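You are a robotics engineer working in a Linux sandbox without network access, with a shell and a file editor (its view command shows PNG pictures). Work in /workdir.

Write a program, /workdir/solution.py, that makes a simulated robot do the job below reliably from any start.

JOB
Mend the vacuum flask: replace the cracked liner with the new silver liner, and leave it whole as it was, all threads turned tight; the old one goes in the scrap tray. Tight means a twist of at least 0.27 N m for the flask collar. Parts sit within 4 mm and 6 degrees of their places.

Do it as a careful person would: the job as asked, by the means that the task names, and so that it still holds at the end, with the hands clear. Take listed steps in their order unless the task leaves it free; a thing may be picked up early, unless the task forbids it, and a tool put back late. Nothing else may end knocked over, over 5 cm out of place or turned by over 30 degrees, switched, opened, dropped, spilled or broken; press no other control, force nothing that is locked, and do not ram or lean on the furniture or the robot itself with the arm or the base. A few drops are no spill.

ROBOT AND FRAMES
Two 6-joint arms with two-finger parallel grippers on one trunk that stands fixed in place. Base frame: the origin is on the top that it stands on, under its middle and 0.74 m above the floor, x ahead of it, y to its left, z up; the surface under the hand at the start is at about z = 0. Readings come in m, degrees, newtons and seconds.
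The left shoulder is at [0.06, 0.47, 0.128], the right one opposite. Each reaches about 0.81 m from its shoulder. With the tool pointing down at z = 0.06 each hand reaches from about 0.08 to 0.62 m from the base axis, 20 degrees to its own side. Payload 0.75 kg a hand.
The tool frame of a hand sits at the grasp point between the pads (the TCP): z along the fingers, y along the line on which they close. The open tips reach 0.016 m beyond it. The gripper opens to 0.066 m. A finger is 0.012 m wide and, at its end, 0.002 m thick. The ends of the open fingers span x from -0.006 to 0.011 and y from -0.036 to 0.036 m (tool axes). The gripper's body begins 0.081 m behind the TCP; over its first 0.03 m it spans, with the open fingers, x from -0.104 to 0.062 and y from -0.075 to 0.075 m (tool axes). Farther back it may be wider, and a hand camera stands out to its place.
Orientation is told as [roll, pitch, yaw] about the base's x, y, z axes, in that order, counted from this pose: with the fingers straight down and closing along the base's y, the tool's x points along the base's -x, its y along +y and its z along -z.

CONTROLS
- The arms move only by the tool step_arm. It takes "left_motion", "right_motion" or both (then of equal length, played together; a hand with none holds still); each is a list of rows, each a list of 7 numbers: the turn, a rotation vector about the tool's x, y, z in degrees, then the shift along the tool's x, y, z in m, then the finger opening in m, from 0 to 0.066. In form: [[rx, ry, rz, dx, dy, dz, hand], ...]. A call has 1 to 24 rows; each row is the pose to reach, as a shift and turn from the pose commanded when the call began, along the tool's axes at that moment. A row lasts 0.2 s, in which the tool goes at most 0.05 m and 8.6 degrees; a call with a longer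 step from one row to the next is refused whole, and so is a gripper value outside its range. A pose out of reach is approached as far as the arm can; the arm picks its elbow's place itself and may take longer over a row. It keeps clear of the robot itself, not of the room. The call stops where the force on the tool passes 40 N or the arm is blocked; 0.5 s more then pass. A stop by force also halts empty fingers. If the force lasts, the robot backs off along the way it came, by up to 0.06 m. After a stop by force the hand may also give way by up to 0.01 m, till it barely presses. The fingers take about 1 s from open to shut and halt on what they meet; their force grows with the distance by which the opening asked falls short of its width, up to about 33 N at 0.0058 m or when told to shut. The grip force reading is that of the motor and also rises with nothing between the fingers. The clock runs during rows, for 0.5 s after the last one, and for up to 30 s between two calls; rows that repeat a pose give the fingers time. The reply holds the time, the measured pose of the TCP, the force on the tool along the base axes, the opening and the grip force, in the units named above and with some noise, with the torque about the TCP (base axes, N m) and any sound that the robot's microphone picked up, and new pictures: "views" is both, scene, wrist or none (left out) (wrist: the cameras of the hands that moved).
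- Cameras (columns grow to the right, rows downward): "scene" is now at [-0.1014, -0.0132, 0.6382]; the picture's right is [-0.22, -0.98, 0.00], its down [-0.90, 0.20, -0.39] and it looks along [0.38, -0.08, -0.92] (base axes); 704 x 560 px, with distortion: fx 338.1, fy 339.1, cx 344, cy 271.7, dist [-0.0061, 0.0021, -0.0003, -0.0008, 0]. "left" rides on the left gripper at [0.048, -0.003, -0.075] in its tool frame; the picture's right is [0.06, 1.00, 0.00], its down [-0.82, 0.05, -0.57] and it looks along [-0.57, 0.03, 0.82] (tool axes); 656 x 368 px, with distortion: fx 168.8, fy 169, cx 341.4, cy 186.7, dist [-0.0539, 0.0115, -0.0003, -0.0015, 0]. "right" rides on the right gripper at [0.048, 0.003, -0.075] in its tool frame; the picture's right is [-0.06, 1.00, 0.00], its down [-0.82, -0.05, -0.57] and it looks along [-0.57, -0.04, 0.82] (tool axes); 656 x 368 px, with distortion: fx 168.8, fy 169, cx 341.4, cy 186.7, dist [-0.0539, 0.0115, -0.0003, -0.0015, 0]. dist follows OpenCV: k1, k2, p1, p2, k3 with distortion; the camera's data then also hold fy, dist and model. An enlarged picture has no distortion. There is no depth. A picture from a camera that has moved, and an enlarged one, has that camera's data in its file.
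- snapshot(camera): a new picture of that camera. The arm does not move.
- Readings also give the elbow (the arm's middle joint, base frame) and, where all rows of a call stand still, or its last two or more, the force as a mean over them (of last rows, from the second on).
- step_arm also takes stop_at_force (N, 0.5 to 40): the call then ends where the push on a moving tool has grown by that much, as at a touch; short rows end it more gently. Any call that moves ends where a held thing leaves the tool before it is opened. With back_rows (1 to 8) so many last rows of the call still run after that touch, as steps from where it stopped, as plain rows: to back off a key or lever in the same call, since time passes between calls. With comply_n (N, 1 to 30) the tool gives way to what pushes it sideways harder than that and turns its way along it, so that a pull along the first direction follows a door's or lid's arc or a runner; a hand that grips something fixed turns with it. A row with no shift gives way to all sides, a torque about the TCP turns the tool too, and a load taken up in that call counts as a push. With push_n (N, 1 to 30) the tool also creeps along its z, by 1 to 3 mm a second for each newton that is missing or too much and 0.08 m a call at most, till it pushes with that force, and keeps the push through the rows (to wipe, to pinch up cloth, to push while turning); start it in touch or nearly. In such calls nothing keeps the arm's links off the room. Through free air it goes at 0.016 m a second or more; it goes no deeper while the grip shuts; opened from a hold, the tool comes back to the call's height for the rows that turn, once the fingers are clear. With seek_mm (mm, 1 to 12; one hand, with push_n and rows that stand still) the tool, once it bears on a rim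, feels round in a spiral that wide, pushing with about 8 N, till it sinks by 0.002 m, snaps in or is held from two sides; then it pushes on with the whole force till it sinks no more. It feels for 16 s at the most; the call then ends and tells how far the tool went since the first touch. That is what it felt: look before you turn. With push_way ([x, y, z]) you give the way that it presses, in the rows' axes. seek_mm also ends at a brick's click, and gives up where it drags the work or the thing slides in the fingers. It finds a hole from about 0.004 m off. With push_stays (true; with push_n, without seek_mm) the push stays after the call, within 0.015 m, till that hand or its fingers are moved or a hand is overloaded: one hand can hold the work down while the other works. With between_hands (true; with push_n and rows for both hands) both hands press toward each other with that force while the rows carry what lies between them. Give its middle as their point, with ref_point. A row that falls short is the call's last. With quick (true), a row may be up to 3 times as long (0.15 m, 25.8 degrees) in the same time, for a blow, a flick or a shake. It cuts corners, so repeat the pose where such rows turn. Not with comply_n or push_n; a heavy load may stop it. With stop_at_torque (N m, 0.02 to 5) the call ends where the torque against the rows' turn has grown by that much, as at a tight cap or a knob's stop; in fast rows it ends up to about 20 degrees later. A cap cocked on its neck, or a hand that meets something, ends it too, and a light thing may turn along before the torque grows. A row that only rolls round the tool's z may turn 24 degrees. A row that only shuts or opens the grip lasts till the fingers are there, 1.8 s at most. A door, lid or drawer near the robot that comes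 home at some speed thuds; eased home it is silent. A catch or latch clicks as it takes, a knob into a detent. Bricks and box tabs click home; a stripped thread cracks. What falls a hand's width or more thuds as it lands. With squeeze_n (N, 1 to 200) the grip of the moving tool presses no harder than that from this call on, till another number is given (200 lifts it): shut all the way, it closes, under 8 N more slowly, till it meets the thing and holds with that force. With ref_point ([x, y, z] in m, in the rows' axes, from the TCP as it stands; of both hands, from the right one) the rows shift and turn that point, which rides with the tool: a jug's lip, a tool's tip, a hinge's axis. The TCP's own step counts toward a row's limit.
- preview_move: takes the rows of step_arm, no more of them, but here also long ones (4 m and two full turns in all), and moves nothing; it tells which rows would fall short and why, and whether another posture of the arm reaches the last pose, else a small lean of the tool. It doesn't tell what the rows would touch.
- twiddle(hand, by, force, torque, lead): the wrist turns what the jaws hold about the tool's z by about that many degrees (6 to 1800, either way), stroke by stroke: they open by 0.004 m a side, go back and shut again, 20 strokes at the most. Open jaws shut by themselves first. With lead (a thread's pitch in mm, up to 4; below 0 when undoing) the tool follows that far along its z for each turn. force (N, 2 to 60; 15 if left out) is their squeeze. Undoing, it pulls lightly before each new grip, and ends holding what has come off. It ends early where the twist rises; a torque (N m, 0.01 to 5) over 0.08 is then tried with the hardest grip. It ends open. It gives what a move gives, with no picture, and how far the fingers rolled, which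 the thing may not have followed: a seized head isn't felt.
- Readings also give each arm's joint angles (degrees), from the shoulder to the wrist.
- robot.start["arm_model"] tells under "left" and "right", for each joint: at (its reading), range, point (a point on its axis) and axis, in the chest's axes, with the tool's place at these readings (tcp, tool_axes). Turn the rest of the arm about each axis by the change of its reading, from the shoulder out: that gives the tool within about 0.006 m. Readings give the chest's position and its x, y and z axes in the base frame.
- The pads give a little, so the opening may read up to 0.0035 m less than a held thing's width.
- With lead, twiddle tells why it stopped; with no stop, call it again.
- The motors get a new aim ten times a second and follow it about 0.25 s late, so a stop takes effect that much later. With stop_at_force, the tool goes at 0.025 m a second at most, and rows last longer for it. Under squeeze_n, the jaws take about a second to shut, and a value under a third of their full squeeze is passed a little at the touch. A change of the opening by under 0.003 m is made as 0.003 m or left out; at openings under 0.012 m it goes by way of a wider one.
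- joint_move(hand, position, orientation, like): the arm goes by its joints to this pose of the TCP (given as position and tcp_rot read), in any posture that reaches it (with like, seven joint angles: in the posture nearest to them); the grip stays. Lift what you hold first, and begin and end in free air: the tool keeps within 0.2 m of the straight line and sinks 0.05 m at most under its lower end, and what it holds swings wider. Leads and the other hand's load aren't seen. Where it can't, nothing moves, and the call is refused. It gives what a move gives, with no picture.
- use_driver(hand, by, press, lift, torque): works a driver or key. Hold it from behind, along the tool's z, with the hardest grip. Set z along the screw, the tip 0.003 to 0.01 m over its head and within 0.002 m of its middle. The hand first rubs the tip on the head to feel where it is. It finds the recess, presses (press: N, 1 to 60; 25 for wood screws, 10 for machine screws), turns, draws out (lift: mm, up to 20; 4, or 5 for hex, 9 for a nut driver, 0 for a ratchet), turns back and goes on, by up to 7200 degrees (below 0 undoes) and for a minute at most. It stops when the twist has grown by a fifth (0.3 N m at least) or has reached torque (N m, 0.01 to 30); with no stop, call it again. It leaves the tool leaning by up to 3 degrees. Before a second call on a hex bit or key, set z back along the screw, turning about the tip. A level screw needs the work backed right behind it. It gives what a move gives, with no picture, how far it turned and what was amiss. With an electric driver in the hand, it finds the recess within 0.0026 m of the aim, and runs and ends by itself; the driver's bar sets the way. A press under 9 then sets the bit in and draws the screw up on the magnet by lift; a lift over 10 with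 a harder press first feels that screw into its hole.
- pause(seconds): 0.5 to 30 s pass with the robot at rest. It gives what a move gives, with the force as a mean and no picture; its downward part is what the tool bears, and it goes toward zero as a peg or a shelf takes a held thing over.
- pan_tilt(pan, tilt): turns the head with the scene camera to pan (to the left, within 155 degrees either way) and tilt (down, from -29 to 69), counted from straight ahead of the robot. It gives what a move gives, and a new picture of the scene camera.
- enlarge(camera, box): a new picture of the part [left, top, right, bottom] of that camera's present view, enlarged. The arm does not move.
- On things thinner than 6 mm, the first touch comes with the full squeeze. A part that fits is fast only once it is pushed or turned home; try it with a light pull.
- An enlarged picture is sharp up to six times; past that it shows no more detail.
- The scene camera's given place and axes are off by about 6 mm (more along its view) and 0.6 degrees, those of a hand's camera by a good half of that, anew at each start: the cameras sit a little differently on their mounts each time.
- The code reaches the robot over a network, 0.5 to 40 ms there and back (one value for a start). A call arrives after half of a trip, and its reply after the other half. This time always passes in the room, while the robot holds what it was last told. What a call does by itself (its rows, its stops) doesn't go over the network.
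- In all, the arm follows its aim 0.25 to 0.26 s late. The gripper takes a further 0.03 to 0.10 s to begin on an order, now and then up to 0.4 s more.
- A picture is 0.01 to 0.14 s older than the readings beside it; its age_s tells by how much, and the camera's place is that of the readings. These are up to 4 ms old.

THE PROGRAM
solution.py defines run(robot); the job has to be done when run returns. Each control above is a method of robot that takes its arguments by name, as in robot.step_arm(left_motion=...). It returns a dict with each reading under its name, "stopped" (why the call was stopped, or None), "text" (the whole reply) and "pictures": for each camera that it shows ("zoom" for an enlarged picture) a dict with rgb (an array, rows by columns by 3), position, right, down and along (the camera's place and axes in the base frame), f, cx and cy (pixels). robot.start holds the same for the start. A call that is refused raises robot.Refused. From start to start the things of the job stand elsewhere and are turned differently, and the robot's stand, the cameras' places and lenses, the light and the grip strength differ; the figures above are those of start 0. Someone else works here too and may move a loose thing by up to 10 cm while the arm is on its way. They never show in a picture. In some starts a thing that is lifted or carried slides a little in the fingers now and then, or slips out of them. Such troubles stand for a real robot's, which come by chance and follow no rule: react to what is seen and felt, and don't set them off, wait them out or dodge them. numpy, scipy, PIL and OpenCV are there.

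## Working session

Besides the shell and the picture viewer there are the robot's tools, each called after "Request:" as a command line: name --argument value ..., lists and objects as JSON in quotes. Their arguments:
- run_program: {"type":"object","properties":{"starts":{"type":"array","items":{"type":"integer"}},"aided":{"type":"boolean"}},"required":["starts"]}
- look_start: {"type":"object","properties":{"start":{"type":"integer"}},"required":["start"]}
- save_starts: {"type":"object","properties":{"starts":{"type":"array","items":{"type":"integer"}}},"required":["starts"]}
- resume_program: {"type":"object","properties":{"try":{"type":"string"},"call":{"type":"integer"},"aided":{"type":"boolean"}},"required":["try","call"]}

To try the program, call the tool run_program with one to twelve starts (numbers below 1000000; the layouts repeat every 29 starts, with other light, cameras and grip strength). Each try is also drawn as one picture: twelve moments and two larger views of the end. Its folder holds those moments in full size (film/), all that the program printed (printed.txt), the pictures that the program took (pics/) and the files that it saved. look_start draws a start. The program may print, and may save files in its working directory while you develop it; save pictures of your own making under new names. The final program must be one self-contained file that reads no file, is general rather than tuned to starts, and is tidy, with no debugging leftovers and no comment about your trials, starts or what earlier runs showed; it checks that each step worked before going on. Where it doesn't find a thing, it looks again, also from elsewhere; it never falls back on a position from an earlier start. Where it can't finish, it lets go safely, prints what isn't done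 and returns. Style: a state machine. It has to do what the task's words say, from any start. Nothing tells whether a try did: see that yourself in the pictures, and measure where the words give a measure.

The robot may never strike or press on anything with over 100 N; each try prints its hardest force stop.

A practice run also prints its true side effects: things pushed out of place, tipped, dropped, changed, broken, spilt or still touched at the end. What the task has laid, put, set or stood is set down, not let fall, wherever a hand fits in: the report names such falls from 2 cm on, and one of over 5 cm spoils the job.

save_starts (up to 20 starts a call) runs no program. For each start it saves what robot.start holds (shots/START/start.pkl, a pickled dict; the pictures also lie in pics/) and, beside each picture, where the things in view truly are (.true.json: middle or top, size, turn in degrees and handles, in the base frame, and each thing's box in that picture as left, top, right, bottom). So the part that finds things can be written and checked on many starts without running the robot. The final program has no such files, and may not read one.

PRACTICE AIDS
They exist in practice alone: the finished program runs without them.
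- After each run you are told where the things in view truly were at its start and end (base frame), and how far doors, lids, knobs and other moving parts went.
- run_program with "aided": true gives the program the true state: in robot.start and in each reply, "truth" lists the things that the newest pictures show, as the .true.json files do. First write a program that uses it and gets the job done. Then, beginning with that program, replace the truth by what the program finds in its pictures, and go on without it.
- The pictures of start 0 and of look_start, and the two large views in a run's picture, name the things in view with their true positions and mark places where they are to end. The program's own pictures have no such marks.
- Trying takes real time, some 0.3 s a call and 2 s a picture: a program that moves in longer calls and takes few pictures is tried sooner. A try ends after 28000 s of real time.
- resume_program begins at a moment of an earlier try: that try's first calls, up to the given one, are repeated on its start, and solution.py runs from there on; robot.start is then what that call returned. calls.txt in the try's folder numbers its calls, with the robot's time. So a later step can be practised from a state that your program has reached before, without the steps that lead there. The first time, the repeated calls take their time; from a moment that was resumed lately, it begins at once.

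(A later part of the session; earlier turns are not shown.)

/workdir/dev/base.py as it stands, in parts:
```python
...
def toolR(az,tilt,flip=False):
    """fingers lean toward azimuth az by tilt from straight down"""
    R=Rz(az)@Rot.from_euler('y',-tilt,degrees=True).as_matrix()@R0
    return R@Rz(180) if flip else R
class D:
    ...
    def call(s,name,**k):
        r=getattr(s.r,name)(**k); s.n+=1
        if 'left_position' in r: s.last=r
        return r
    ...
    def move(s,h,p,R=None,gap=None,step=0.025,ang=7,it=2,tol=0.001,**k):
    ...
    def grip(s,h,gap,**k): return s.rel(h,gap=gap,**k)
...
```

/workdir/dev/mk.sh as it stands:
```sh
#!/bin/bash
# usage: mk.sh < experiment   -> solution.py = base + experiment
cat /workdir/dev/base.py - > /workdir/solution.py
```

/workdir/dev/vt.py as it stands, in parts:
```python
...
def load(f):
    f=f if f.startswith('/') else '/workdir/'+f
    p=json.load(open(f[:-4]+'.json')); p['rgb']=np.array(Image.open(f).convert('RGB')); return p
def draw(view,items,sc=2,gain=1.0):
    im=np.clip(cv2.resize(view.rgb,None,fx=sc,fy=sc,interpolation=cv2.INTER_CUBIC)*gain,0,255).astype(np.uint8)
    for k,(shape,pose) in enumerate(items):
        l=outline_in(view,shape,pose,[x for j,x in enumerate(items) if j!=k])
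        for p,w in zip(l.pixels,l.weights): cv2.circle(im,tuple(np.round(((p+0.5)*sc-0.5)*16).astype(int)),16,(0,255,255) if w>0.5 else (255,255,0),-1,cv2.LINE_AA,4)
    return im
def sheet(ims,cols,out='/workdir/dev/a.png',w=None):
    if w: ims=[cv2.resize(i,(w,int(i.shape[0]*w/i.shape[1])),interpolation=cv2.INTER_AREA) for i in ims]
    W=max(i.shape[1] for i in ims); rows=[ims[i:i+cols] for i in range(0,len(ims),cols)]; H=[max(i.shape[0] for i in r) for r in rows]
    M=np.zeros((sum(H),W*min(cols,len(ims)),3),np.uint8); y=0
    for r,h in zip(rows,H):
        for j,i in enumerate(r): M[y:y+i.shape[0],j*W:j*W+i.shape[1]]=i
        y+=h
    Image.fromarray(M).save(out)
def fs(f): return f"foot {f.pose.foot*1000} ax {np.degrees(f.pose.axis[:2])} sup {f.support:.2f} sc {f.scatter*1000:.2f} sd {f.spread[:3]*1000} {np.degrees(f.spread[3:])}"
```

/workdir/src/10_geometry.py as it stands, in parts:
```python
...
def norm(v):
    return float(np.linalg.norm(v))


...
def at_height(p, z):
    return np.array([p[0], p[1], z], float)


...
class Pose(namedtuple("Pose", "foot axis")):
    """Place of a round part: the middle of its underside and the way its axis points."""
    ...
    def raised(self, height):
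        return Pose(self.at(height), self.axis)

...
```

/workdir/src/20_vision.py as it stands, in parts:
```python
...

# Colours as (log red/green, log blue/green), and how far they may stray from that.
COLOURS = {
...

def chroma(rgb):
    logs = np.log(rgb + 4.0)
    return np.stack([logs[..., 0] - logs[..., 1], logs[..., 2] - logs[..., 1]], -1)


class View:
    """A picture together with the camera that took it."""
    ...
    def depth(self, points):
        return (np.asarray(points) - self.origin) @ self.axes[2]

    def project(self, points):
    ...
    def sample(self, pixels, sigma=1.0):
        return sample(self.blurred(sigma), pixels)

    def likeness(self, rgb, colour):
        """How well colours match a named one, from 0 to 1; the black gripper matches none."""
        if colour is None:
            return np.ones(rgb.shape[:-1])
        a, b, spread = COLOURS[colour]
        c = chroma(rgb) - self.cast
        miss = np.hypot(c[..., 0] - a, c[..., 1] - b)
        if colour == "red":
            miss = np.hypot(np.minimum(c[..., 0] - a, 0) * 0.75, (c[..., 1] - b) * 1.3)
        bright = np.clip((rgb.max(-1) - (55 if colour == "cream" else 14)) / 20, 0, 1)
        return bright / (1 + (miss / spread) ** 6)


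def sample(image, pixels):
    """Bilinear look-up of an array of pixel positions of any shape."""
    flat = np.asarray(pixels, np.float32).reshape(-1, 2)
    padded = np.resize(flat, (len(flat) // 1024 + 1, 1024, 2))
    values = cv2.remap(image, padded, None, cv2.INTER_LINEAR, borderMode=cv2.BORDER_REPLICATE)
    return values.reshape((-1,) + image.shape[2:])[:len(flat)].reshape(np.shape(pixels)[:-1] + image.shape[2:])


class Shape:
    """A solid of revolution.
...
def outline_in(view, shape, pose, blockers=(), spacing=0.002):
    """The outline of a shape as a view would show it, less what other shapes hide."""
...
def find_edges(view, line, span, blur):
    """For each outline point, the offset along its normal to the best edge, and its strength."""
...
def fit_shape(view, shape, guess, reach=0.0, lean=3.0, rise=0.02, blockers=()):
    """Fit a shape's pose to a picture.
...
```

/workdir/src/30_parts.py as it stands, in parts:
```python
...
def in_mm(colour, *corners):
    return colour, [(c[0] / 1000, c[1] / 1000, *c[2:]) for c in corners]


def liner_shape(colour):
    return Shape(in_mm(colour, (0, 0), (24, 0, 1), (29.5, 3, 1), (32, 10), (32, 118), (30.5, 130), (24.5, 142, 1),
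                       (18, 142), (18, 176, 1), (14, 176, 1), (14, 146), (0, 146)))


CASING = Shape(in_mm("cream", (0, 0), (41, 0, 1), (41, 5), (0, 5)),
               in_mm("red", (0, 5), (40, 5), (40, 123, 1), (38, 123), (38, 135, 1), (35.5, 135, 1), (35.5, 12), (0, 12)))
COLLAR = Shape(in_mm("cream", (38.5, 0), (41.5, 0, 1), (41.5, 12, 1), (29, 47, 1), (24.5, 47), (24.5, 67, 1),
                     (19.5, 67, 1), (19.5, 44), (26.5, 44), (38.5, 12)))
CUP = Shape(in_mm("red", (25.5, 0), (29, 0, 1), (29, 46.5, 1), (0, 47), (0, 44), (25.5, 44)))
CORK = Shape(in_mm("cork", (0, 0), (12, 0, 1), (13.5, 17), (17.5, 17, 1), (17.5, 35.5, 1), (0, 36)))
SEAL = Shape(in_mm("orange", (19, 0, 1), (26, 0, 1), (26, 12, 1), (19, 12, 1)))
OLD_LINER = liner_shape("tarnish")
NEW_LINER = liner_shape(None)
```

View /workdir/dev/a.png

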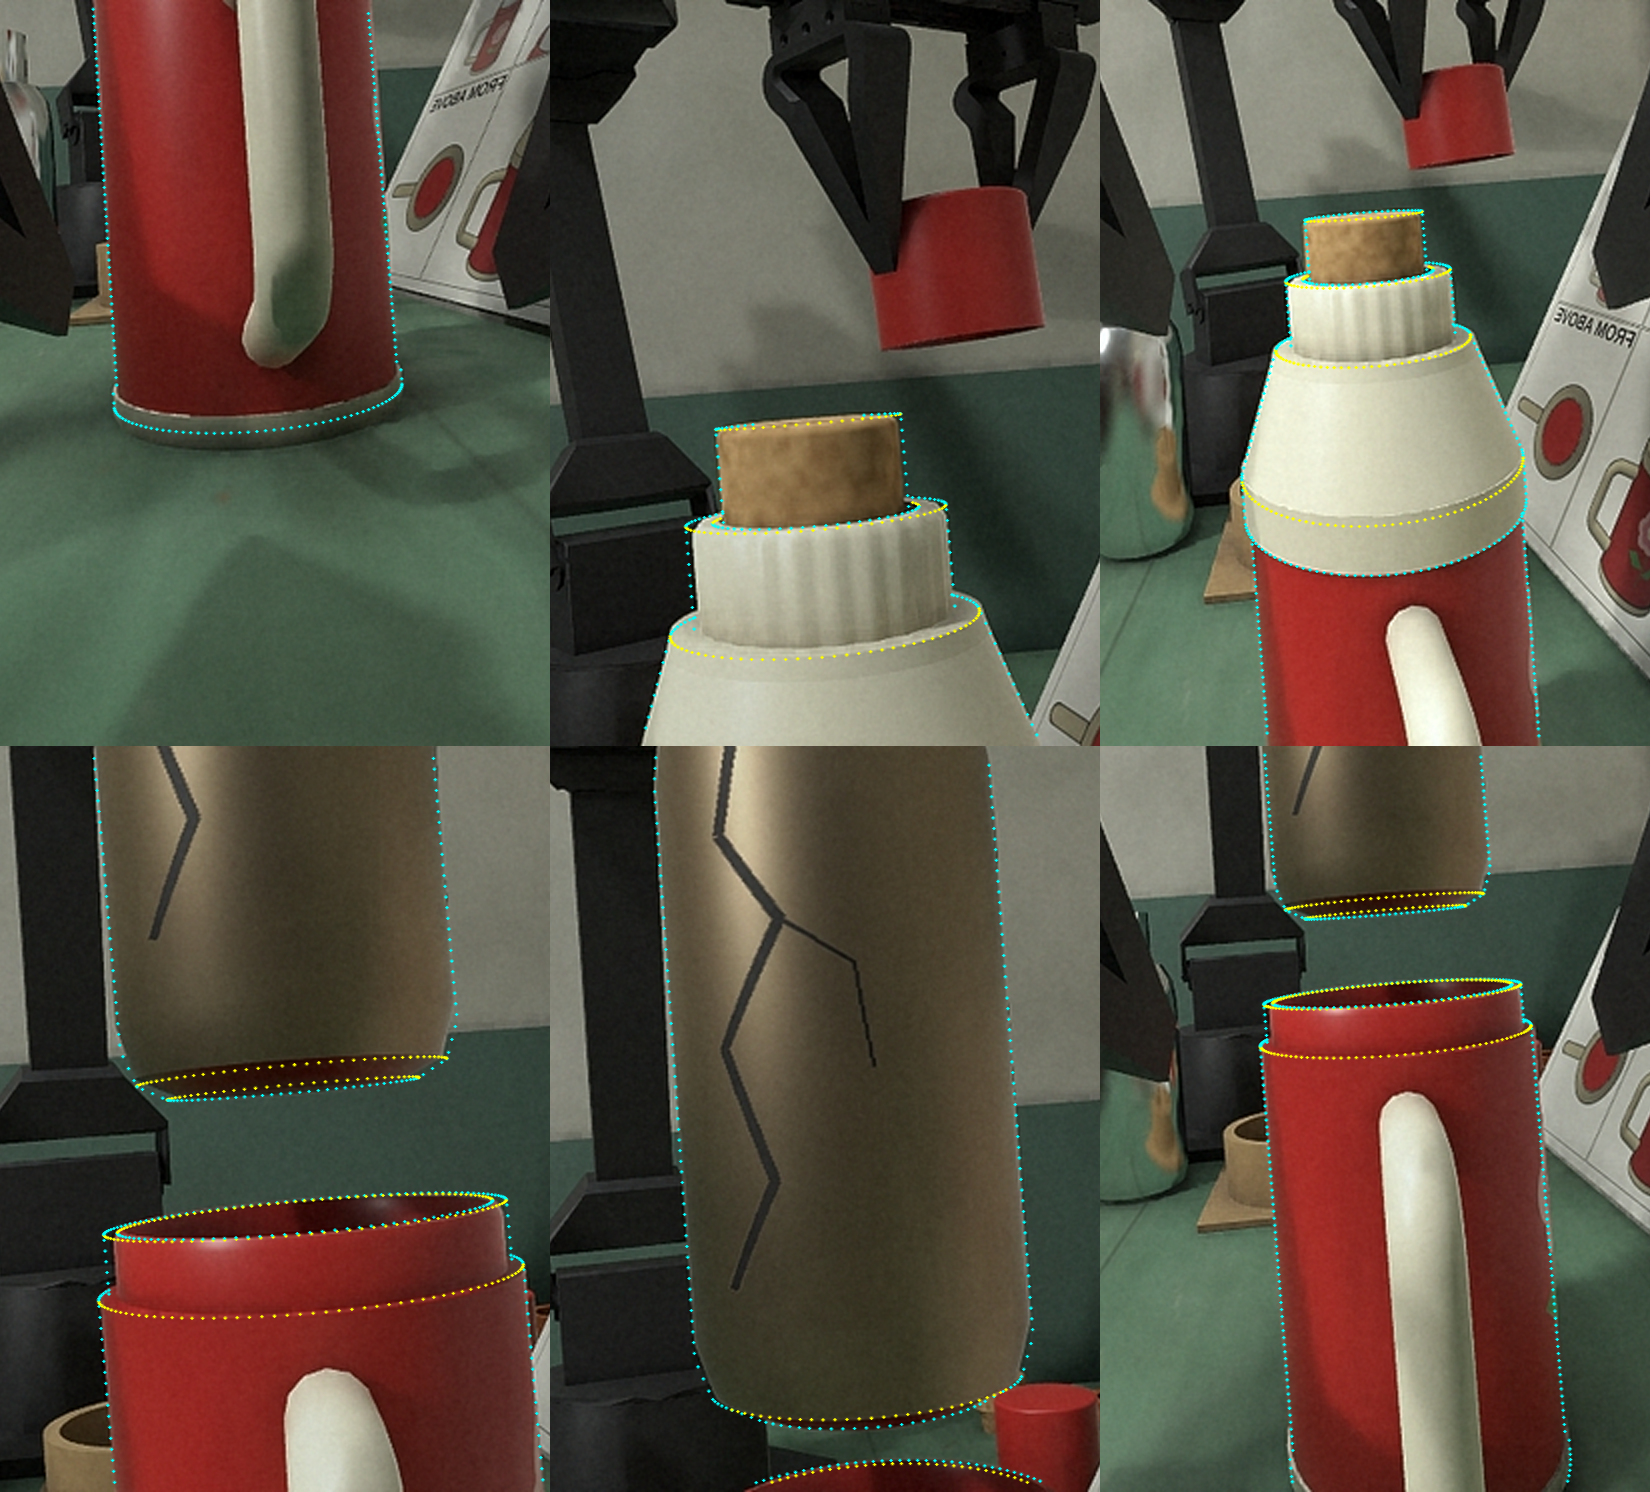

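```bash
cd /workdir; cat > dev/bundle.py <<'E'
exec(open('/workdir/dev/vt.py').read())
np.set_printoptions(precision=1)
P=dict(br=41,bh=6,cr=39.7,ch=123,lr=37,li=35,sr=41.5,sh=13,kr=29,kh=47,nr=24,ni=19.8,ur=29,uc=1.0,hr=17.5,hc=1.2,hz=17,
       l0=24,l1=29.3,l1z=3,lb=32,l2z=13,l3z=118,l4=30.5,l4z=130,l5=24.5,l5z=142,ln=18,lni=14,so=26,si=19)
SD={k:1.0 for k in P}; SD.update(lb=0.03,so=0.1,br=0.1,ur=0.1,hr=0.1,l2z=3,l3z=5,l4z=3)
def shapes(p):
    g=type('g',(),p)
    S={}
    S['casing']=[in_mm("cream",(0,0),(g.br,0,1),(g.br,g.bh,0.5),(0,g.bh)),in_mm("red",(0,g.bh),(g.cr,g.bh,1),(g.cr,g.ch,1),(g.lr,g.ch),(g.lr,135,1),(g.li,135,1),(g.li,12),(0,12))]
    S['collar']=[in_mm("cream",(38.5,0),(g.sr,0,1),(g.sr,g.sh,1),(g.kr,g.kh,1),(g.nr,g.kh),(g.nr,67,1),(g.ni,67,1),(g.ni,44),(26.5,44),(38.5,12))]
    S['cup']=[in_mm("red",(25.5,0),(g.ur,0,1),(g.ur,47-g.uc,1),(0,47),(0,44),(25.5,44))]
    S['cork']=[in_mm("cork",(0,0),(12,0,1),(13.5,g.hz),(g.hr,g.hz,1),(g.hr,36-g.hc,1),(0,36))]
    S['seal']=[in_mm("orange",(g.si,0,1),(g.so,0,1),(g.so,12,1),(g.si,12,1))]
    S['liner']=[in_mm('tarnish',(0,0),(g.l0,0,1),(g.l1,g.l1z,1),(g.lb,g.l2z),(g.lb,g.l3z),(g.l4,g.l4z),(g.l5,g.l5z,1),(g.ln,g.l5z),(g.ln,176,1),(g.lni,176,1),(g.lni,146),(0,146))]
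    return S
def build(p,spec):
    S=shapes(p); return [(c,[(x[0],x[1]+dz,*x[2:]) for x in sec]) for n,dz in spec for c,sec in S[n]]
W=[('casing',0),('collar',.123),('cup',.17)]; CC=[('casing',0),('collar',.123)]; one=lambda n:[(n,0)]
R='/workdir/runs/'; D=[]
def add(f,reach,*items): D.append([View(load(R+f)),reach,[[s,Pose(np.array(c,float),UP)] for s,c in items],f])
add('003_start0/pics/005_zoom.png',.02,(W,(.133,-.102,0)))
add('004_start0/pics/013_zoom.png',.015,(W,(.133,-.102,0)))
add('008_start0/pics/074_zoom.png',.005,(CC,(.148,-.082,0)),(one('cork'),(.148,-.083,.172)))
add('008_start0/pics/075_zoom.png',.005,(CC,(.148,-.082,0)),(one('cork'),(.148,-.083,.172)))
add('013_start0/pics/203_zoom.png',.005,(one('casing'),(.153,-.081,0)),(one('liner'),(.153,-.081,.012)),(one('seal'),(.153,-.081,.154)))
add('013_start0/pics/214_zoom.png',.008,(one('casing'),(.15,-.083,0)),(one('liner'),(.15,-.083,.012)),(one('seal'),(.15,-.083,.154)))
add('013_start0/pics/201_zoom.png',.006,(one('casing'),(.153,-.081,0)),(one('collar'),(.152,-.083,.202)))
add('014_start0/pics/231_zoom.png',.005,(one('casing'),(.153,-.081,0)),(one('liner'),(.153,-.078,.012)))
add('014_start0/pics/255_zoom.png',.005,(one('casing'),(.153,-.081,0)),(one('liner'),(.152,-.081,.158)))
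add('014_start0/pics/240_zoom.png',.015,(one('seal'),(.362,-.582,0)))
for n in (83,84,88,89,92,93): add(f'015_start0/pics/{n:03d}_zoom.png',.015,(CC,(.152,-.09,0)),*([(one('cork'),(.151,-.09,.174))] if n>=88 else []))
for n in (261,262,265,266,270,271): add(f'016_start0/pics/{n:03d}_zoom.png',.015,(one('casing'),(.158,-.088,0)),*([(one('liner'),(.156,-.088,.16))] if n>=265 else []))
keys=list(P); P0=dict(P); col={}
for it in range(4):
    H=np.diag([1/SD[k]**2 for k in keys]); b=np.array([(P0[k]-P[k])/SD[k]**2 for k in keys])
    for v,reach,items,f in D:
        sh=[Shape(*build(P,s)) for s,_ in items]
        for i,(spec,pose) in enumerate(items):
            bl=[(sh[j],items[j][1]) for j in range(len(items)) if j!=i]
            r=fit_shape(v,sh[i],pose,reach=reach if it==0 else 0,lean=3,blockers=bl); pose=items[i][1]=r.pose
            if it==3: print(f[:3],f[-12:-9],spec[-1][0],fs(r))
            l=outline_in(v,sh[i],pose,bl,0.0015)
            if len(l.points)<20 or r.support<0.2: continue
            scale=v.f[0]/v.depth(l.points.mean(0)); span=max(1.5,(0.0015 if it<2 else 0.001)*scale)
            off,st=find_edges(v,l,span,max(1,0.00022*scale))
            if it==3:
                for c in set(l.colours):
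                    m=l.colours==c; x=v.sample(l.pixels[m]-l.normals[m]*4); col.setdefault(c,[]).append(np.c_[chroma(x),x.max(-1)])
            rel=l.points-pose.foot; z=rel@pose.axis; rad=rel-z[:,None]*pose.axis; rr=np.linalg.norm(rad,axis=1); rad/=rr[:,None]
            J=lambda m:np.sum((v.project(l.points+m*1e-4)-l.pixels)*l.normals,-1)/1e-4
            Jr,Jz=J(rad),J(pose.axis[None])
            A=np.array([c[:2] for _,s in build(P,spec) for c in s]); seg=[];o=0;segc=[]
            for cc,s in build(P,spec): seg+=[(o+k,o+(k+1)%len(s)) for k in range(len(s))]; o+=len(s); segc+=[cc]*len(s)
            seg=np.array(seg); a,e=A[seg[:,0]],A[seg[:,1]]-A[seg[:,0]]; q=np.c_[rr,z][:,None]-a
            t=np.clip(np.sum(q*e,-1)/np.sum(e*e,-1),0,1); dd=np.linalg.norm(q-t[...,None]*e,axis=-1)+(l.colours[:,None]!=np.array(segc)[None]); k=dd.argmin(1); t=t[np.arange(len(k)),k]
            Jd=[]
            for key in keys:
                p2=dict(P);p2[key]+=1; dA=np.array([c[:2] for _,s in build(p2,spec) for c in s])-A
                d=dA[seg[k,0]]*(1-t[:,None])+dA[seg[k,1]]*t[:,None]; Jd.append(Jr*d[:,0]+Jz*d[:,1])
            Jd=np.array(Jd).T
            Jp=np.array([J(np.eye(3)[k][None]) for k in range(3)]+[J(np.cross(np.eye(3)[k],l.points-l.points.mean(0))) for k in range(2)]).T
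            w=l.weights*st*np.maximum(1-(off/span/1.2)**2,0)**2/max(1,0.0006*scale)**2
            Hp=Jp.T@(Jp*w[:,None])+np.diag([1e2,1e2,1e2,400,400]); Hx=Jd.T@(Jp*w[:,None]); Hi=np.linalg.inv(Hp)
            H+=Jd.T@(Jd*w[:,None])-Hx@Hi@Hx.T; b+=Jd.T@(w*off)-Hx@Hi@(Jp.T@(w*off))
    dx=np.linalg.solve(H,b); sd=np.sqrt(np.diag(np.linalg.inv(H)))
    for k,x in zip(keys,dx): P[k]+=x
print(' '.join(f'{k}={P[k]:.2f}({s:.2f})' for k,s in zip(keys,sd)))
np.set_printoptions(precision=2)
for c,x in col.items(): x=np.concatenate(x); print(c,np.percentile(x,[10,25,50,75,90],axis=0).T.tolist() and np.percentile(x,[10,25,50,75,90],axis=0).T)
pickle.dump(P,open('/workdir/dev/dims.pkl','wb'))
E
python3 dev/bundle.py | cut -c1-900
```

```text
003 005 cup foot [ 135.8 -102.6   -2.5] ax [-0.5 -0.1] sup 0.60 sc 0.09 sd [0.2 0.1 0.6] [0.1 0.1]
004 013 cup foot [ 122.4 -104.6   -1.9] ax [2.2 0.5] sup 0.65 sc 0.17 sd [0.1 0.1 0.2] [0.1 0.1]
008 074 collar foot [147.3 -80.6  -2.3] ax [ 0.5 -1.2] sup 0.70 sc 0.09 sd [0.4 0.2 0.8] [0.2 0.2]
008 074 cork foot [146.5 -84.5 179.5] ax [-7.6  1.8] sup 0.61 sc 0.12 sd [1.1 0.4 2.5] [1. 1.]
008 075 collar foot [147.5 -80.7  -1.5] ax [ 0.3 -1.1] sup 0.63 sc 0.13 sd [0.3 0.1 0.7] [0.1 0.1]
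008 075 cork foot [146.8 -84.8 179.3] ax [-8.4  2.4] sup 0.77 sc 0.15 sd [0.9 0.3 2.2] [0.9 0.8]
013 203 casing foot [153.2 -80.5  -1.8] ax [-0.  -0.2] sup 0.45 sc 0.07 sd [0.6 0.2 1.1] [0.2 0.6]
013 203 liner foot [153.7 -80.9  13.6] ax [-0.7 -0.1] sup 0.68 sc 0.06 sd [1.3 0.4 2. ] [0.3 0.8]
013 203 seal foot [161.6 -84.1 137.4] ax [-0.1 -0.3] sup 0.89 sc 0.03 sd [5.2 1.5 7.8] [2.6 3. ]
013 214 casing foot [154.7 -84.   -1.2] ax [-2.8 -0.6] sup 0.58 sc 0.20 sd [0.1 0.1 0.6] [0.7 0.4]
013 214 liner foot [152.9 -83.4   9.8] ax [-0.1 -0.7] sup 0.68 sc 0.20 sd [0.2 0.1 0.5] [0.1 0.1]
013 214 seal foot [152.  -85.9 148.7] ax [ 2.7 -0.2] sup 0.95 sc 0.09 sd [0.2 0.1 0.7] [1.1 0.9]
013 201 casing foot [154.3 -80.7  -0.7] ax [-0.6 -0.1] sup 0.50 sc 0.08 sd [0.4 0.1 1.1] [0.1 0.2]
013 201 collar foot [152.9 -83.5 198.1] ax [-0.4 -0.8] sup 0.63 sc 0.08 sd [0.5 0.2 1. ] [0.2 0.3]
014 231 casing foot [152.4 -80.2  -2.5] ax [ 0.4 -0.3] sup 0.47 sc 0.09 sd [0.6 0.2 1. ] [0.2 0.5]
014 231 liner foot [154.4 -78.8  12.8] ax [-1.  0.] sup 0.80 sc 0.06 sd [0.8 0.2 1.5] [0.3 0.6]
014 255 casing foot [154.9 -80.7  -1.1] ax [-0.6 -0.1] sup 0.51 sc 0.15 sd [0.4 0.1 1. ] [0.1 0.1]
014 255 liner foot [151.3 -80.7 157.5] ax [-0.3 -0.5] sup 0.72 sc 0.10 sd [0.6 0.2 0.9] [0.1 0.1]
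014 240 seal foot [ 367.8 -579.4   -5.4] ax [ 0. -2.] sup 0.92 sc 0.12 sd [0.1 0.1 0.4] [0.7 0.6]
015 083 collar foot [145.  -88.7  -6.3] ax [-1.1 -2. ] sup 0.42 sc 0.12 sd [0.1 0.5 0.2] [0.4 0.1]
015 084 collar foot [145.  -88.4  -5.7] ax [-1.1 -1.8] sup 0.55 sc 0.19 sd [0.1 0.6 0.3] [0.5 0.2]
015 088 collar foot [155.9 -90.7   0.6] ax [-2.  -0.4] sup 0.87 sc 0.11 sd [0.1 0.3 0.1] [0.3 0.1]
015 088 cork foot [148.8 -91.3 172.9] ax [-2.1  0.6] sup 0.87 sc 0.13 sd [0.2 1.8 0.7] [1.7 1. ]
015 089 collar foot [155.8 -91.3  -0.4] ax [-1.9 -0.2] sup 0.86 sc 0.16 sd [0.1 0.2 0.1] [0.2 0.1]
015 089 cork foot [149.3 -91.5 175.7] ax [-2.5  3.5] sup 0.78 sc 0.07 sd [0.2 1.9 0.7] [2.2 0.9]
015 092 collar foot [157.6 -95.    3.4] ax [-1.8 -0.1] sup 0.68 sc 0.13 sd [0.2 1.1 0.2] [0.4 0.2]
015 092 cork foot [150.7 -90.8 177.1] ax [-1.1 -1.2] sup 0.82 sc 0.11 sd [0.2 1.4 0.3] [1.3 0.5]
015 093 collar foot [157.3 -95.    3.1] ax [-1.8  0.4] sup 0.77 sc 0.19 sd [0.1 0.3 0.1] [0.3 0.1]
015 093 cork foot [150.8 -89.9 176.7] ax [-1.6 -1.7] sup 0.93 sc 0.16 sd [0.2 1.3 0.3] [1.2 0.5]
016 261 casing foot [151.8 -87.7  -6. ] ax [-1.  -2.2] sup 0.47 sc 0.14 sd [0.1 0.5 0.2] [0.4 0.1]
016 262 casing foot [151.6 -87.6  -6. ] ax [-1.1 -1.9] sup 0.58 sc 0.20 sd [0.1 0.6 0.3] [0.5 0.2]
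016 265 casing foot [162.4 -89.    0.5] ax [-1.9 -0.7] sup 0.66 sc 0.13 sd [0.1 0.9 0.1] [0.1 0.2]
016 265 liner foot [155.8 -89.6 159.9] ax [-1.6 -1.6] sup 0.81 sc 0.12 sd [0.2 0.8 0.1] [0.3 0.3]
016 266 casing foot [162.7 -90.9   0.2] ax [-2.1 -0.7] sup 0.73 sc 0.20 sd [0.1 0.4 0.1] [0.1 0.1]
016 266 liner foot [155.8 -90.5 159.7] ax [-1.8 -1.5] sup 0.83 sc 0.16 sd [0.2 0.9 0.1] [0.3 0.3]
016 270 casing foot [158. -88.   0.] ax [0. 0.] sup 0.00 sc inf sd [inf inf inf] [inf inf]
016 270 liner foot [157.6 -90.4 163.1] ax [-1.6 -0.1] sup 0.79 sc 0.12 sd [0.1 0.6 0.2] [0.6 0.1]
016 271 casing foot [163.6 -95.3   2.4] ax [-1.6  0.4] sup 0.74 sc 0.22 sd [0.1 0.5 0.2] [0.2 0.1]
016 271 liner foot [157.5 -89.8 163.1] ax [-1.8 -0.2] sup 0.86 sc 0.20 sd [0.1 0.6 0.2] [0.7 0.2]
br=41.08(0.07) bh=6.13(0.15) cr=40.11(0.06) ch=123.09(0.10) lr=36.57(0.08) li=34.98(0.08) sr=41.73(0.06) sh=13.94(0.09) kr=30.03(0.07) kh=47.32(0.08) nr=24.35(0.07) ni=19.19(0.08) ur=28.81(0.06) uc=0.63(0.29) hr=17.51(0.10) hc=0.98(0.64) hz=16.12(0.60) l0=21.89(0.38) l1=29.11(0.19) l1z=3.56(0.21) lb=32.00(0.03) l2z=13.86(0.67) l3z=116.96(1.37) l4=30.23(0.38) l4z=129.86(2.33) l5=24.59(0.16) l5z=141.91(0.36) ln=17.95(0.08) lni=14.33(0.09) so=26.01(0.10) si=19.06(0.11)
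cream [[ -0.02   0.01   0.03   0.06   0.43]
 [ -0.23  -0.2   -0.16  -0.14  -0.12]
 [ 70.35 103.35 146.07 192.71 221.98]]
red [[  0.43   0.59   0.85   1.1    1.2 ]
 [ -0.23  -0.2   -0.13  -0.1   -0.07]
 [ 75.13  94.07 118.63 145.06 173.49]]
cork [[  0.19   0.2    0.22   0.24   0.25]
 [ -0.46  -0.42  -0.39  -0.37  -0.34]
 [ 89.03 112.67 147.32 180.64 198.31]]
tarnish [[  0.     0.08   0.13   0.19   0.51]
 [ -0.42  -0.35  -0.29  -0.25  -0.22]
 [ 46.64  58.    76.5   96.25 131.01]]
orange [[  0.57   0.59   0.6    0.61   0.63]
 [ -0.59  -0.57  -0.55  -0.52  -0.48]
 [ 93.23 112.13 134.71 154.2  160.43]]
```

```bash
cd /workdir; python3 - <<'E'
s=open('src/30_parts.py').read()
i=s.index('def liner_shape')
s=s[:i]+'''def liner_shape(colour):
    return Shape(in_mm(colour, (0, 0), (22, 0, 1), (29.1, 3.6, 1), (32, 14), (32, 117), (30.2, 130), (24.6, 142, 1),
                       (18, 142), (18, 176, 1), (14.3, 176, 1), (14.3, 146), (0, 146)))


CASING = Shape(in_mm("cream", (0, 0), (41, 0, 1), (41, 6, 0.5), (0, 6)),
               in_mm("red", (0, 6), (40.1, 6), (40.1, 123, 1), (36.6, 123), (36.6, 135, 1), (35, 135, 1),
                     (35, 12), (0, 12)))
COLLAR = Shape(in_mm("cream", (38, 0), (41.7, 0, 1), (41.7, 14, 1), (30, 47.3, 1), (24.3, 47.3), (24.3, 67, 1),
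                     (19.2, 67, 1), (19.2, 44), (26.5, 44), (38, 12)))
CUP = Shape(in_mm("red", (25.5, 0), (28.8, 0, 1), (28.8, 46.4, 1), (0, 47), (0, 44), (25.5, 44)))
CORK = Shape(in_mm("cork", (0, 0), (12, 0, 1), (13.5, 16), (17.5, 16, 1), (17.5, 35, 1), (0, 36)))
SEAL = Shape(in_mm("orange", (19, 0, 1), (26, 0, 1), (26, 12, 1), (19, 12, 1)))
OLD_LINER = liner_shape("tarnish")
NEW_LINER = liner_shape(None)

'''
open('src/30_parts.py','w').write(s)
s=open('src/20_vision.py').read()
a=s.index('# Colours as'); b=s.index('def chroma')
s=s[:a]+'''# Ranges of log(red / green) and of log(blue / green), and the least brightness.
COLOURS = {
    "red": ((0.42, 4.0), (-0.38, 0.40), 22),
    "cream": ((-0.12, 0.20), (-0.36, 0.0), 50),
    "cork": ((0.12, 0.42), (-0.65, -0.25), 28),
    "orange": ((0.42, 1.0), (-0.90, -0.36), 28),
    "tarnish": ((-0.08, 0.55), (-0.60, -0.12), 20),
}


'''+s[b:]
a=s.index('        a, b, spread = COLOURS'); b=s.index('def sample(image')
s=s[:a]+'''        reds, blues, least = COLOURS[colour]
        c = chroma(rgb) - self.cast
        miss = np.hypot(c[..., 0] - np.clip(c[..., 0], *reds), c[..., 1] - np.clip(c[..., 1], *blues))
        return np.clip((rgb.max(-1) / least - 0.7) / 0.5, 0, 1) * np.exp(-(miss / 0.08) ** 2)


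'''+s[b:]
open('src/20_vision.py','w').write(s)
E
dev/mk.sh <<'E'
import pickle
def run(robot):
    d=D(robot)
    T={t['name']:t for t in robot.start['truth']}
    c=np.array(T['flask cup']['centre']); c[2]=0
    h='right' if c[1]<0 else 'left'; s=-1 if h=='right' else 1
    o='left' if h=='right' else 'right'
    d.move(o,[0.3,-s*0.45,0.32],it=1)
    d.rel(h,[0,0,0.03]); log=[]
    d.move(h,c+[0,0,0.3],it=1)
    for k,(dx,dy,z,yaw) in enumerate([(0,0,.26,0),(0,0,.29,0),(0,0,.26,0),(0.035,0,.26,0),(0,0,.26,0),(-0.02,0,.26,0),(0,0,.26,0),(0,0.03,.26,0),(0,0,.26,0),(0,-0.03,.26,0),(0,0,.26,0),
            (0,0,.26,-s*60),(0,0,.26,-s*120),(0,0,.26,-s*180),(0,0,.26,-s*120),(0,0,.26,-s*60),(0,0,.26,0),(0,0,.26,s*60),(0,0,.26,0)]):
        d.move(h,c+[dx,dy,z],toolR(yaw,0),it=2)
        r=d.call('enlarge',camera=h,box=[221,55,461,190])
        log.append(dict(pic=r['pictures']['zoom'],p=r[h+'_position'],rot=r[h+'_tcp_rot'],q=r[h+'_joint angles'],F=r[h+'_ft_force'],cmd=(dx,dy,z,yaw)))
    tips=[]
    d.move(h,[0.1,s*0.22,0.26],toolR(0,-20),it=1)
    for g in (0.066,0.03):
        d.grip(h,g); r=d.call('enlarge',camera=h,box=[271,120,411,199]); tips.append(dict(pic=r['pictures']['zoom'],p=r[h+'_position'],rot=r[h+'_tcp_rot'],gap=r[h+'_finger_gap']))
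    pickle.dump(dict(log=log,tips=tips,T=T,h=h),open('cal.pkl','wb'))
E
```

```text
(no output)
```

Request:
run_program --starts '[0,9,12]' --aided true

```text
start 0: the program crashed; ended at 8 s after 6 calls; force stops 0; side effects: none; picture: runs/017_start0/film.png
truly, at the start (base frame, m): flask casing middle [0.126, -0.126, 0.068], turned -105.0 degrees; new silver liner middle [0.0, -0.33, 0.088], turned 3.0 degrees; flask collar middle [0.133, -0.102, 0.157], turned -105.0 degrees; flask cup middle [0.133, -0.102, 0.194], turned -105.0 degrees; scrap top [0.128, 0.231, 0.004], turned -60.0 degrees; leaflet middle [0.348, -0.162, 0.133], turned -99.0 degrees; liner holder middle [0.102, -0.3, 0.02], turned -90.0 degrees
truly, at the end (base frame, m): flask casing middle [0.126, -0.126, 0.068], turned -105.0 degrees; new silver liner middle [0.0, -0.33, 0.088], turned 3.0 degrees; flask collar middle [0.133, -0.102, 0.157], turned -105.0 degrees; flask cup middle [0.133, -0.102, 0.194], turned -105.0 degrees; scrap top [0.128, 0.231, 0.004], turned -60.0 degrees; leaflet middle [0.348, -0.162, 0.133], turned -99.0 degrees; liner holder middle [0.102, -0.3, 0.02], turned -90.0 degrees; scrap tray middle [0.128, 0.231, 0.02], turned -60.0 degrees
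Traceback (most recent call last):
  File "solution.py", line 72, in run
    log.append(dict(pic=r['pictures']['zoom'],p=r[h+'_position'],rot=r[h+'_tcp_rot'],q=r[h+'_joint angles'],F=r[h+'_ft_force'],cmd=(dx,dy,z,yaw)))
                                                ~^^^^^^^^^^^^^^^
KeyError: 'right_position'

start 9: the program crashed; ended at 7 s after 6 calls; force stops 0; side effects: none; picture: runs/017_start9/film.png
truly, at the start (base frame, m): flask casing middle [0.196, -0.123, 0.068], turned -92.0 degrees; new silver liner middle [0.027, -0.218, 0.088], turned 73.0 degrees; flask collar middle [0.197, -0.098, 0.157], turned -92.0 degrees; flask cup middle [0.197, -0.098, 0.194], turned -92.0 degrees; scrap top [0.033, 0.193, 0.004], turned -92.0 degrees; liner holder middle [0.152, -0.3, 0.02], turned -90.0 degrees; leaflet middle [0.402, -0.03, 0.133], turned -79.0 degrees
truly, at the end (base frame, m): flask casing middle [0.196, -0.123, 0.068], turned -92.0 degrees; new silver liner middle [0.027, -0.218, 0.088], turned 73.0 degrees; flask collar middle [0.197, -0.098, 0.157], turned -92.0 degrees; flask cup middle [0.197, -0.098, 0.194], turned -92.0 degrees; scrap top [0.033, 0.193, 0.004], turned -92.0 degrees; leaflet middle [0.402, -0.03, 0.133], turned -79.0 degrees; liner holder middle [0.152, -0.3, 0.02], turned -90.0 degrees; scrap tray middle [0.033, 0.193, 0.02], turned -92.0 degrees
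Traceback (most recent call last):
  File "solution.py", line 72, in run
    log.append(dict(pic=r['pictures']['zoom'],p=r[h+'_position'],rot=r[h+'_tcp_rot'],q=r[h+'_joint angles'],F=r[h+'_ft_force'],cmd=(dx,dy,z,yaw)))
                                                ~^^^^^^^^^^^^^^^
KeyError: 'right_position'

start 12: the program crashed; ended at 8 s after 6 calls; force stops 0; side effects: none; picture: runs/017_start12/film.png
truly, at the start (base frame, m): flask casing middle [0.185, 0.059, 0.068], turned 7.0 degrees; new silver liner middle [-0.011, 0.17, 0.088], turned -74.0 degrees; flask collar middle [0.16, 0.056, 0.157], turned 7.0 degrees; flask cup middle [0.16, 0.056, 0.194], turned 7.0 degrees; scrap top [0.156, -0.151, 0.004], turned 83.0 degrees; scrap tray middle [0.156, -0.151, 0.02], turned 83.0 degrees; liner holder middle [0.098, 0.25, 0.02], turned 90.0 degrees
truly, at the end (base frame, m): flask casing middle [0.185, 0.059, 0.068], turned 7.0 degrees; new silver liner middle [-0.011, 0.17, 0.088], turned -74.0 degrees; flask collar middle [0.16, 0.056, 0.157], turned 7.0 degrees; flask cup middle [0.16, 0.056, 0.194], turned 7.0 degrees; scrap top [0.156, -0.151, 0.004], turned 83.0 degrees; liner holder middle [0.098, 0.25, 0.02], turned 90.0 degrees; scrap tray middle [0.156, -0.151, 0.02], turned 83.0 degrees; leaflet middle [-0.183, -0.059, 0.133], turned 93.0 degrees; red sign middle [0.256, -0.83, 0.09], turned 90.0 degrees
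Traceback (most recent call last):
  File "solution.py", line 72, in run
    log.append(dict(pic=r['pictures']['zoom'],p=r[h+'_position'],rot=r[h+'_tcp_rot'],q=r[h+'_joint angles'],F=r[h+'_ft_force'],cmd=(dx,dy,z,yaw)))
                                                ~^^^^^^^^^^^^^^^
KeyError: 'left_position'
```

```bash
cd /workdir; sed -i "s/r\[h+'_/d.last[h+'_/g" solution.py; grep -n "d.last\[h" solution.py | cut -c1-80
```

```text
72:        log.append(dict(pic=r['pictures']['zoom'],p=d.last[h+'_position'],rot
76:        d.grip(h,g); r=d.call('enlarge',camera=h,box=[271,120,411,199]); tips
```

Request:
run_program --starts '[0,9,12]' --aided true

```text
start 0: the program ran to its end; ended at 52 s after 63 calls; force stops 0; side effects: none; picture: runs/018_start0/film.png
truly, at the start (base frame, m): flask casing middle [0.126, -0.126, 0.068], turned -105.0 degrees; new silver liner middle [0.0, -0.33, 0.088], turned 3.0 degrees; flask collar middle [0.133, -0.102, 0.157], turned -105.0 degrees; flask cup middle [0.133, -0.102, 0.194], turned -105.0 degrees; scrap top [0.128, 0.231, 0.004], turned -60.0 degrees; leaflet middle [0.348, -0.162, 0.133], turned -99.0 degrees; liner holder middle [0.102, -0.3, 0.02], turned -90.0 degrees
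truly, at the end (base frame, m): flask casing middle [0.126, -0.126, 0.068], turned -105.0 degrees; new silver liner middle [0.0, -0.33, 0.088], turned 3.0 degrees; flask collar middle [0.133, -0.102, 0.157], turned -105.0 degrees; flask cup middle [0.133, -0.102, 0.194], turned -105.0 degrees; scrap top [0.128, 0.231, 0.004], turned -60.0 degrees; liner holder middle [0.102, -0.3, 0.02], turned -90.0 degrees; leaflet middle [0.348, -0.162, 0.133], turned -99.0 degrees; scrap tray middle [0.128, 0.231, 0.02], turned -60.0 degrees

start 9: the program ran to its end; ended at 52 s after 64 calls; force stops 0; side effects: none; picture: runs/018_start9/film.png
truly, at the start (base frame, m): flask casing middle [0.196, -0.123, 0.068], turned -92.0 degrees; new silver liner middle [0.027, -0.218, 0.088], turned 73.0 degrees; flask collar middle [0.197, -0.098, 0.157], turned -92.0 degrees; flask cup middle [0.197, -0.098, 0.194], turned -92.0 degrees; scrap top [0.033, 0.193, 0.004], turned -92.0 degrees; liner holder middle [0.152, -0.3, 0.02], turned -90.0 degrees; leaflet middle [0.402, -0.03, 0.133], turned -79.0 degrees
truly, at the end (base frame, m): flask casing middle [0.196, -0.123, 0.068], turned -92.0 degrees; new silver liner middle [0.027, -0.218, 0.088], turned 73.0 degrees; flask collar middle [0.197, -0.098, 0.157], turned -92.0 degrees; flask cup middle [0.197, -0.098, 0.194], turned -92.0 degrees; scrap top [0.033, 0.193, 0.004], turned -92.0 degrees; liner holder middle [0.152, -0.3, 0.02], turned -90.0 degrees; leaflet middle [0.402, -0.03, 0.133], turned -79.0 degrees

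start 12: the program ran to its end; ended at 53 s after 64 calls; force stops 0; side effects: none; picture: runs/018_start12/film.png
truly, at the start (base frame, m): flask casing middle [0.185, 0.059, 0.068], turned 7.0 degrees; new silver liner middle [-0.011, 0.17, 0.088], turned -74.0 degrees; flask collar middle [0.16, 0.056, 0.157], turned 7.0 degrees; flask cup middle [0.16, 0.056, 0.194], turned 7.0 degrees; scrap top [0.156, -0.151, 0.004], turned 83.0 degrees; scrap tray middle [0.156, -0.151, 0.02], turned 83.0 degrees; liner holder middle [0.098, 0.25, 0.02], turned 90.0 degrees
truly, at the end (base frame, m): flask casing middle [0.185, 0.059, 0.068], turned 7.0 degrees; new silver liner middle [-0.011, 0.17, 0.088], turned -74.0 degrees; flask collar middle [0.16, 0.056, 0.157], turned 7.0 degrees; flask cup middle [0.16, 0.056, 0.194], turned 7.0 degrees; scrap top [0.156, -0.151, 0.004], turned 83.0 degrees; liner holder middle [0.098, 0.25, 0.02], turned 90.0 degrees; red sign middle [0.256, -0.83, 0.09], turned 90.0 degrees; leaflet middle [-0.183, -0.059, 0.133], turned 93.0 degrees
```

```bash
cd /workdir; cat > dev/t3.py <<'E'
exec(open('/workdir/dev/vt.py').read())
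np.set_printoptions(precision=1)
W=CASING+COLLAR.raised(.123)+CUP.raised(.17); ims=[]; tips=[]
for s in (0,9,12):
    C=pickle.load(open(f'/workdir/runs/018_start{s}/cal.pkl','rb')); c=at_height(C['T']['flask cup']['centre'],0); print(s)
    for k,L in enumerate(C['log']):
        v=View(L['pic']); r=fit_shape(v,W,Pose(c,UP),reach=0.02,lean=4)
        print(L['cmd'],'top err',(r.pose.at(.217)-c-UP*.217)*1000,'ax',np.degrees(r.pose.axis[:2]),f'sup {r.support:.2f} sc {r.scatter*1000:.2f}', 'rot',L['rot'][:2]) if s!=9 or k>9 else 0
        if k in(0,3): ims.append(draw(v,[(W,r.pose)],sc=1,gain=1.3))
    for t in C['tips']: tips.append(np.clip(t['pic']['rgb']*1.8,0,255).astype(np.uint8))
sheet([ims[0],ims[3],ims[4],tips[0],tips[2],tips[5]],3,w=600)
E
python3 dev/t3.py
```

```text
0
(0, 0, 0.26, 0) top err [ 0.  -6.1 -1.3] ax [2.7 0.3] sup 0.77 sc 0.13 rot [-0.1, 0.0]
(0, 0, 0.29, 0) top err [-1.6 -6.1 -2.1] ax [2.5 0.3] sup 0.80 sc 0.15 rot [1.2, -0.3]
(0, 0, 0.26, 0) top err [ 0.1 -5.9 -2.1] ax [2.7 0.4] sup 0.74 sc 0.13 rot [-0.1, 0.3]
(0.035, 0, 0.26, 0) top err [-0.3 -7.4 -0.4] ax [2.4 0. ] sup 0.94 sc 0.08 rot [0.1, -0.1]
(0, 0, 0.26, 0) top err [-0.2 -6.1 -1.7] ax [2.7 0.4] sup 0.74 sc 0.13 rot [-0.6, 0.0]
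(-0.02, 0, 0.26, 0) top err [-1.1 -4.9 -2.7] ax [2.6 0.6] sup 0.83 sc 0.16 rot [-0.1, -0.1]
(0, 0, 0.26, 0) top err [-0.3 -5.8 -1.8] ax [2.6 0.4] sup 0.77 sc 0.13 rot [0.4, 0.1]
(0, 0.03, 0.26, 0) top err [ 2.  -6.3 -1.9] ax [2.6 0.4] sup 0.76 sc 0.14 rot [0.1, -0.2]
(0, 0, 0.26, 0) top err [-0.  -6.1 -1.3] ax [2.7 0.3] sup 0.76 sc 0.14 rot [0.2, 0.2]
(0, -0.03, 0.26, 0) top err [-2.5 -5.6 -1.8] ax [2.7 0.4] sup 0.71 sc 0.12 rot [0.0, -0.1]
(0, 0, 0.26, 0) top err [-1.1 -5.4 -2. ] ax [2.8 0.4] sup 0.78 sc 0.13 rot [0.2, 0.1]
(0, 0, 0.26, 60) top err [-1.1 -1.9 -2. ] ax [2.3 0.6] sup 0.87 sc 0.12 rot [-0.2, 0.2]
(0, 0, 0.26, 120) top err [-5.2 -0.6 -2.2] ax [2.2 0.4] sup 0.86 sc 0.14 rot [0.2, 0.4]
(0, 0, 0.26, 180) top err [-8.5 -3.6 -1.9] ax [ 2.1 -0.1] sup 0.72 sc 0.14 rot [0.1, 0.1]
(0, 0, 0.26, 120) top err [-5.4 -0.7 -1.5] ax [2.1 0.3] sup 0.75 sc 0.14 rot [0.2, -0.2]
(0, 0, 0.26, 60) top err [-1.3 -1.9 -2. ] ax [2.3 0.5] sup 0.80 sc 0.14 rot [-0.2, -0.2]
(0, 0, 0.26, 0) top err [-0.3 -5.9 -1.8] ax [2.7 0.3] sup 0.77 sc 0.12 rot [0.2, 0.1]
(0, 0, 0.26, -60) top err [-3.3 -8.7 -1.9] ax [2.7 0. ] sup 0.77 sc 0.13 rot [0.1, 0.2]
(0, 0, 0.26, 0) top err [-0.1 -6.2 -1.9] ax [2.7 0.4] sup 0.76 sc 0.13 rot [0.0, -0.2]
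9
(0, 0, 0.26, 0) top err [ 2.4  0.8 -4. ] ax [0.3 0.7] sup 0.83 sc 0.11 rot [0.2, 0.1]
(0, 0, 0.26, 60) top err [-1.4  0.1 -3.9] ax [0.5 0.6] sup 0.81 sc 0.11 rot [0.0, 0.4]
(0, 0, 0.26, 120) top err [-2.7 -3.2 -3.8] ax [0.6 0.8] sup 0.86 sc 0.13 rot [0.7, 0.6]
(0, 0, 0.26, 180) top err [-0.6 -6.2 -3.9] ax [0.5 0.8] sup 0.86 sc 0.13 rot [-0.2, 0.0]
(0, 0, 0.26, 120) top err [-3.  -3.2 -3.7] ax [0.6 0.8] sup 0.80 sc 0.13 rot [0.0, 0.2]
(0, 0, 0.26, 60) top err [-1.3  0.3 -4.1] ax [0.4 0.6] sup 0.78 sc 0.12 rot [0.0, -0.4]
(0, 0, 0.26, 0) top err [ 2.4  0.6 -3.9] ax [0.3 0.7] sup 0.82 sc 0.11 rot [0.2, 0.1]
(0, 0, 0.26, -60) top err [ 4.6 -2.5 -3.8] ax [0.2 0.8] sup 0.83 sc 0.11 rot [0.2, 0.2]
(0, 0, 0.26, 0) top err [ 2.4  0.5 -4. ] ax [0.3 0.7] sup 0.82 sc 0.11 rot [-0.1, -0.1]
12
(0, 0, 0.26, 0) top err [ 2.4  1.8 -2.4] ax [-0.5  0.4] sup 0.75 sc 0.13 rot [0.1, 0.1]
(0, 0, 0.29, 0) top err [ 2.6  1.3 -3. ] ax [-0.4  0.4] sup 0.79 sc 0.13 rot [-0.4, 0.0]
(0, 0, 0.26, 0) top err [ 2.5  1.7 -2.3] ax [-0.5  0.4] sup 0.80 sc 0.13 rot [0.3, 0.0]
(0.035, 0, 0.26, 0) top err [ 2.5  1.5 -3.3] ax [-0.5  0.5] sup 0.91 sc 0.04 rot [-0.1, -0.1]
(0, 0, 0.26, 0) top err [ 2.4  1.5 -2.3] ax [-0.5  0.4] sup 0.77 sc 0.13 rot [0.5, 0.3]
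(-0.02, 0, 0.26, 0) top err [ 2.6  1.6 -2.4] ax [-0.5  0.5] sup 0.67 sc 0.17 rot [-0.1, -0.1]
(0, 0, 0.26, 0) top err [ 2.7  1.6 -2.9] ax [-0.4  0.4] sup 0.79 sc 0.13 rot [-0.7, -0.2]
(0, 0.03, 0.26, 0) top err [ 2.8  1.5 -2.3] ax [-0.5  0.4] sup 0.62 sc 0.16 rot [0.0, 0.1]
(0, 0, 0.26, 0) top err [ 2.6  1.5 -2.6] ax [-0.5  0.4] sup 0.77 sc 0.13 rot [-0.2, -0.1]
(0, -0.03, 0.26, 0) top err [ 2.3  1.7 -2.8] ax [-0.5  0.4] sup 0.69 sc 0.14 rot [0.2, 0.0]
(0, 0, 0.26, 0) top err [ 2.7  1.6 -2.4] ax [-0.5  0.5] sup 0.75 sc 0.14 rot [-0.1, 0.0]
(0, 0, 0.26, -60) top err [ 4.3 -0.9 -2.2] ax [-0.4 -0.2] sup 0.70 sc 0.16 rot [-0.1, 0.1]
(0, 0, 0.26, -120) top err [ 3.5 -3.6 -2.5] ax [-0.6 -0.5] sup 0.66 sc 0.14 rot [0.5, -0.5]
(0, 0, 0.26, -180) top err [ 0.5 -4.4 -2.4] ax [-1.1 -0.4] sup 0.71 sc 0.14 rot [0.1, 0.0]
(0, 0, 0.26, -120) top err [ 3.4 -3.8 -2.6] ax [-0.7 -0.5] sup 0.68 sc 0.14 rot [-0.1, 0.0]
(0, 0, 0.26, -60) top err [ 4.4 -0.7 -2.3] ax [-0.3 -0.2] sup 0.74 sc 0.15 rot [0.2, 0.2]
(0, 0, 0.26, 0) top err [ 2.4  1.6 -2.6] ax [-0.5  0.4] sup 0.76 sc 0.13 rot [0.3, 0.2]
(0, 0, 0.26, 60) top err [-0.4  1.2 -2.5] ax [-0.9  0.5] sup 0.77 sc 0.12 rot [0.0, 0.0]
(0, 0, 0.26, 0) top err [ 2.4  1.7 -2.4] ax [-0.5  0.4] sup 0.74 sc 0.14 rot [-0.1, 0.0]
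```

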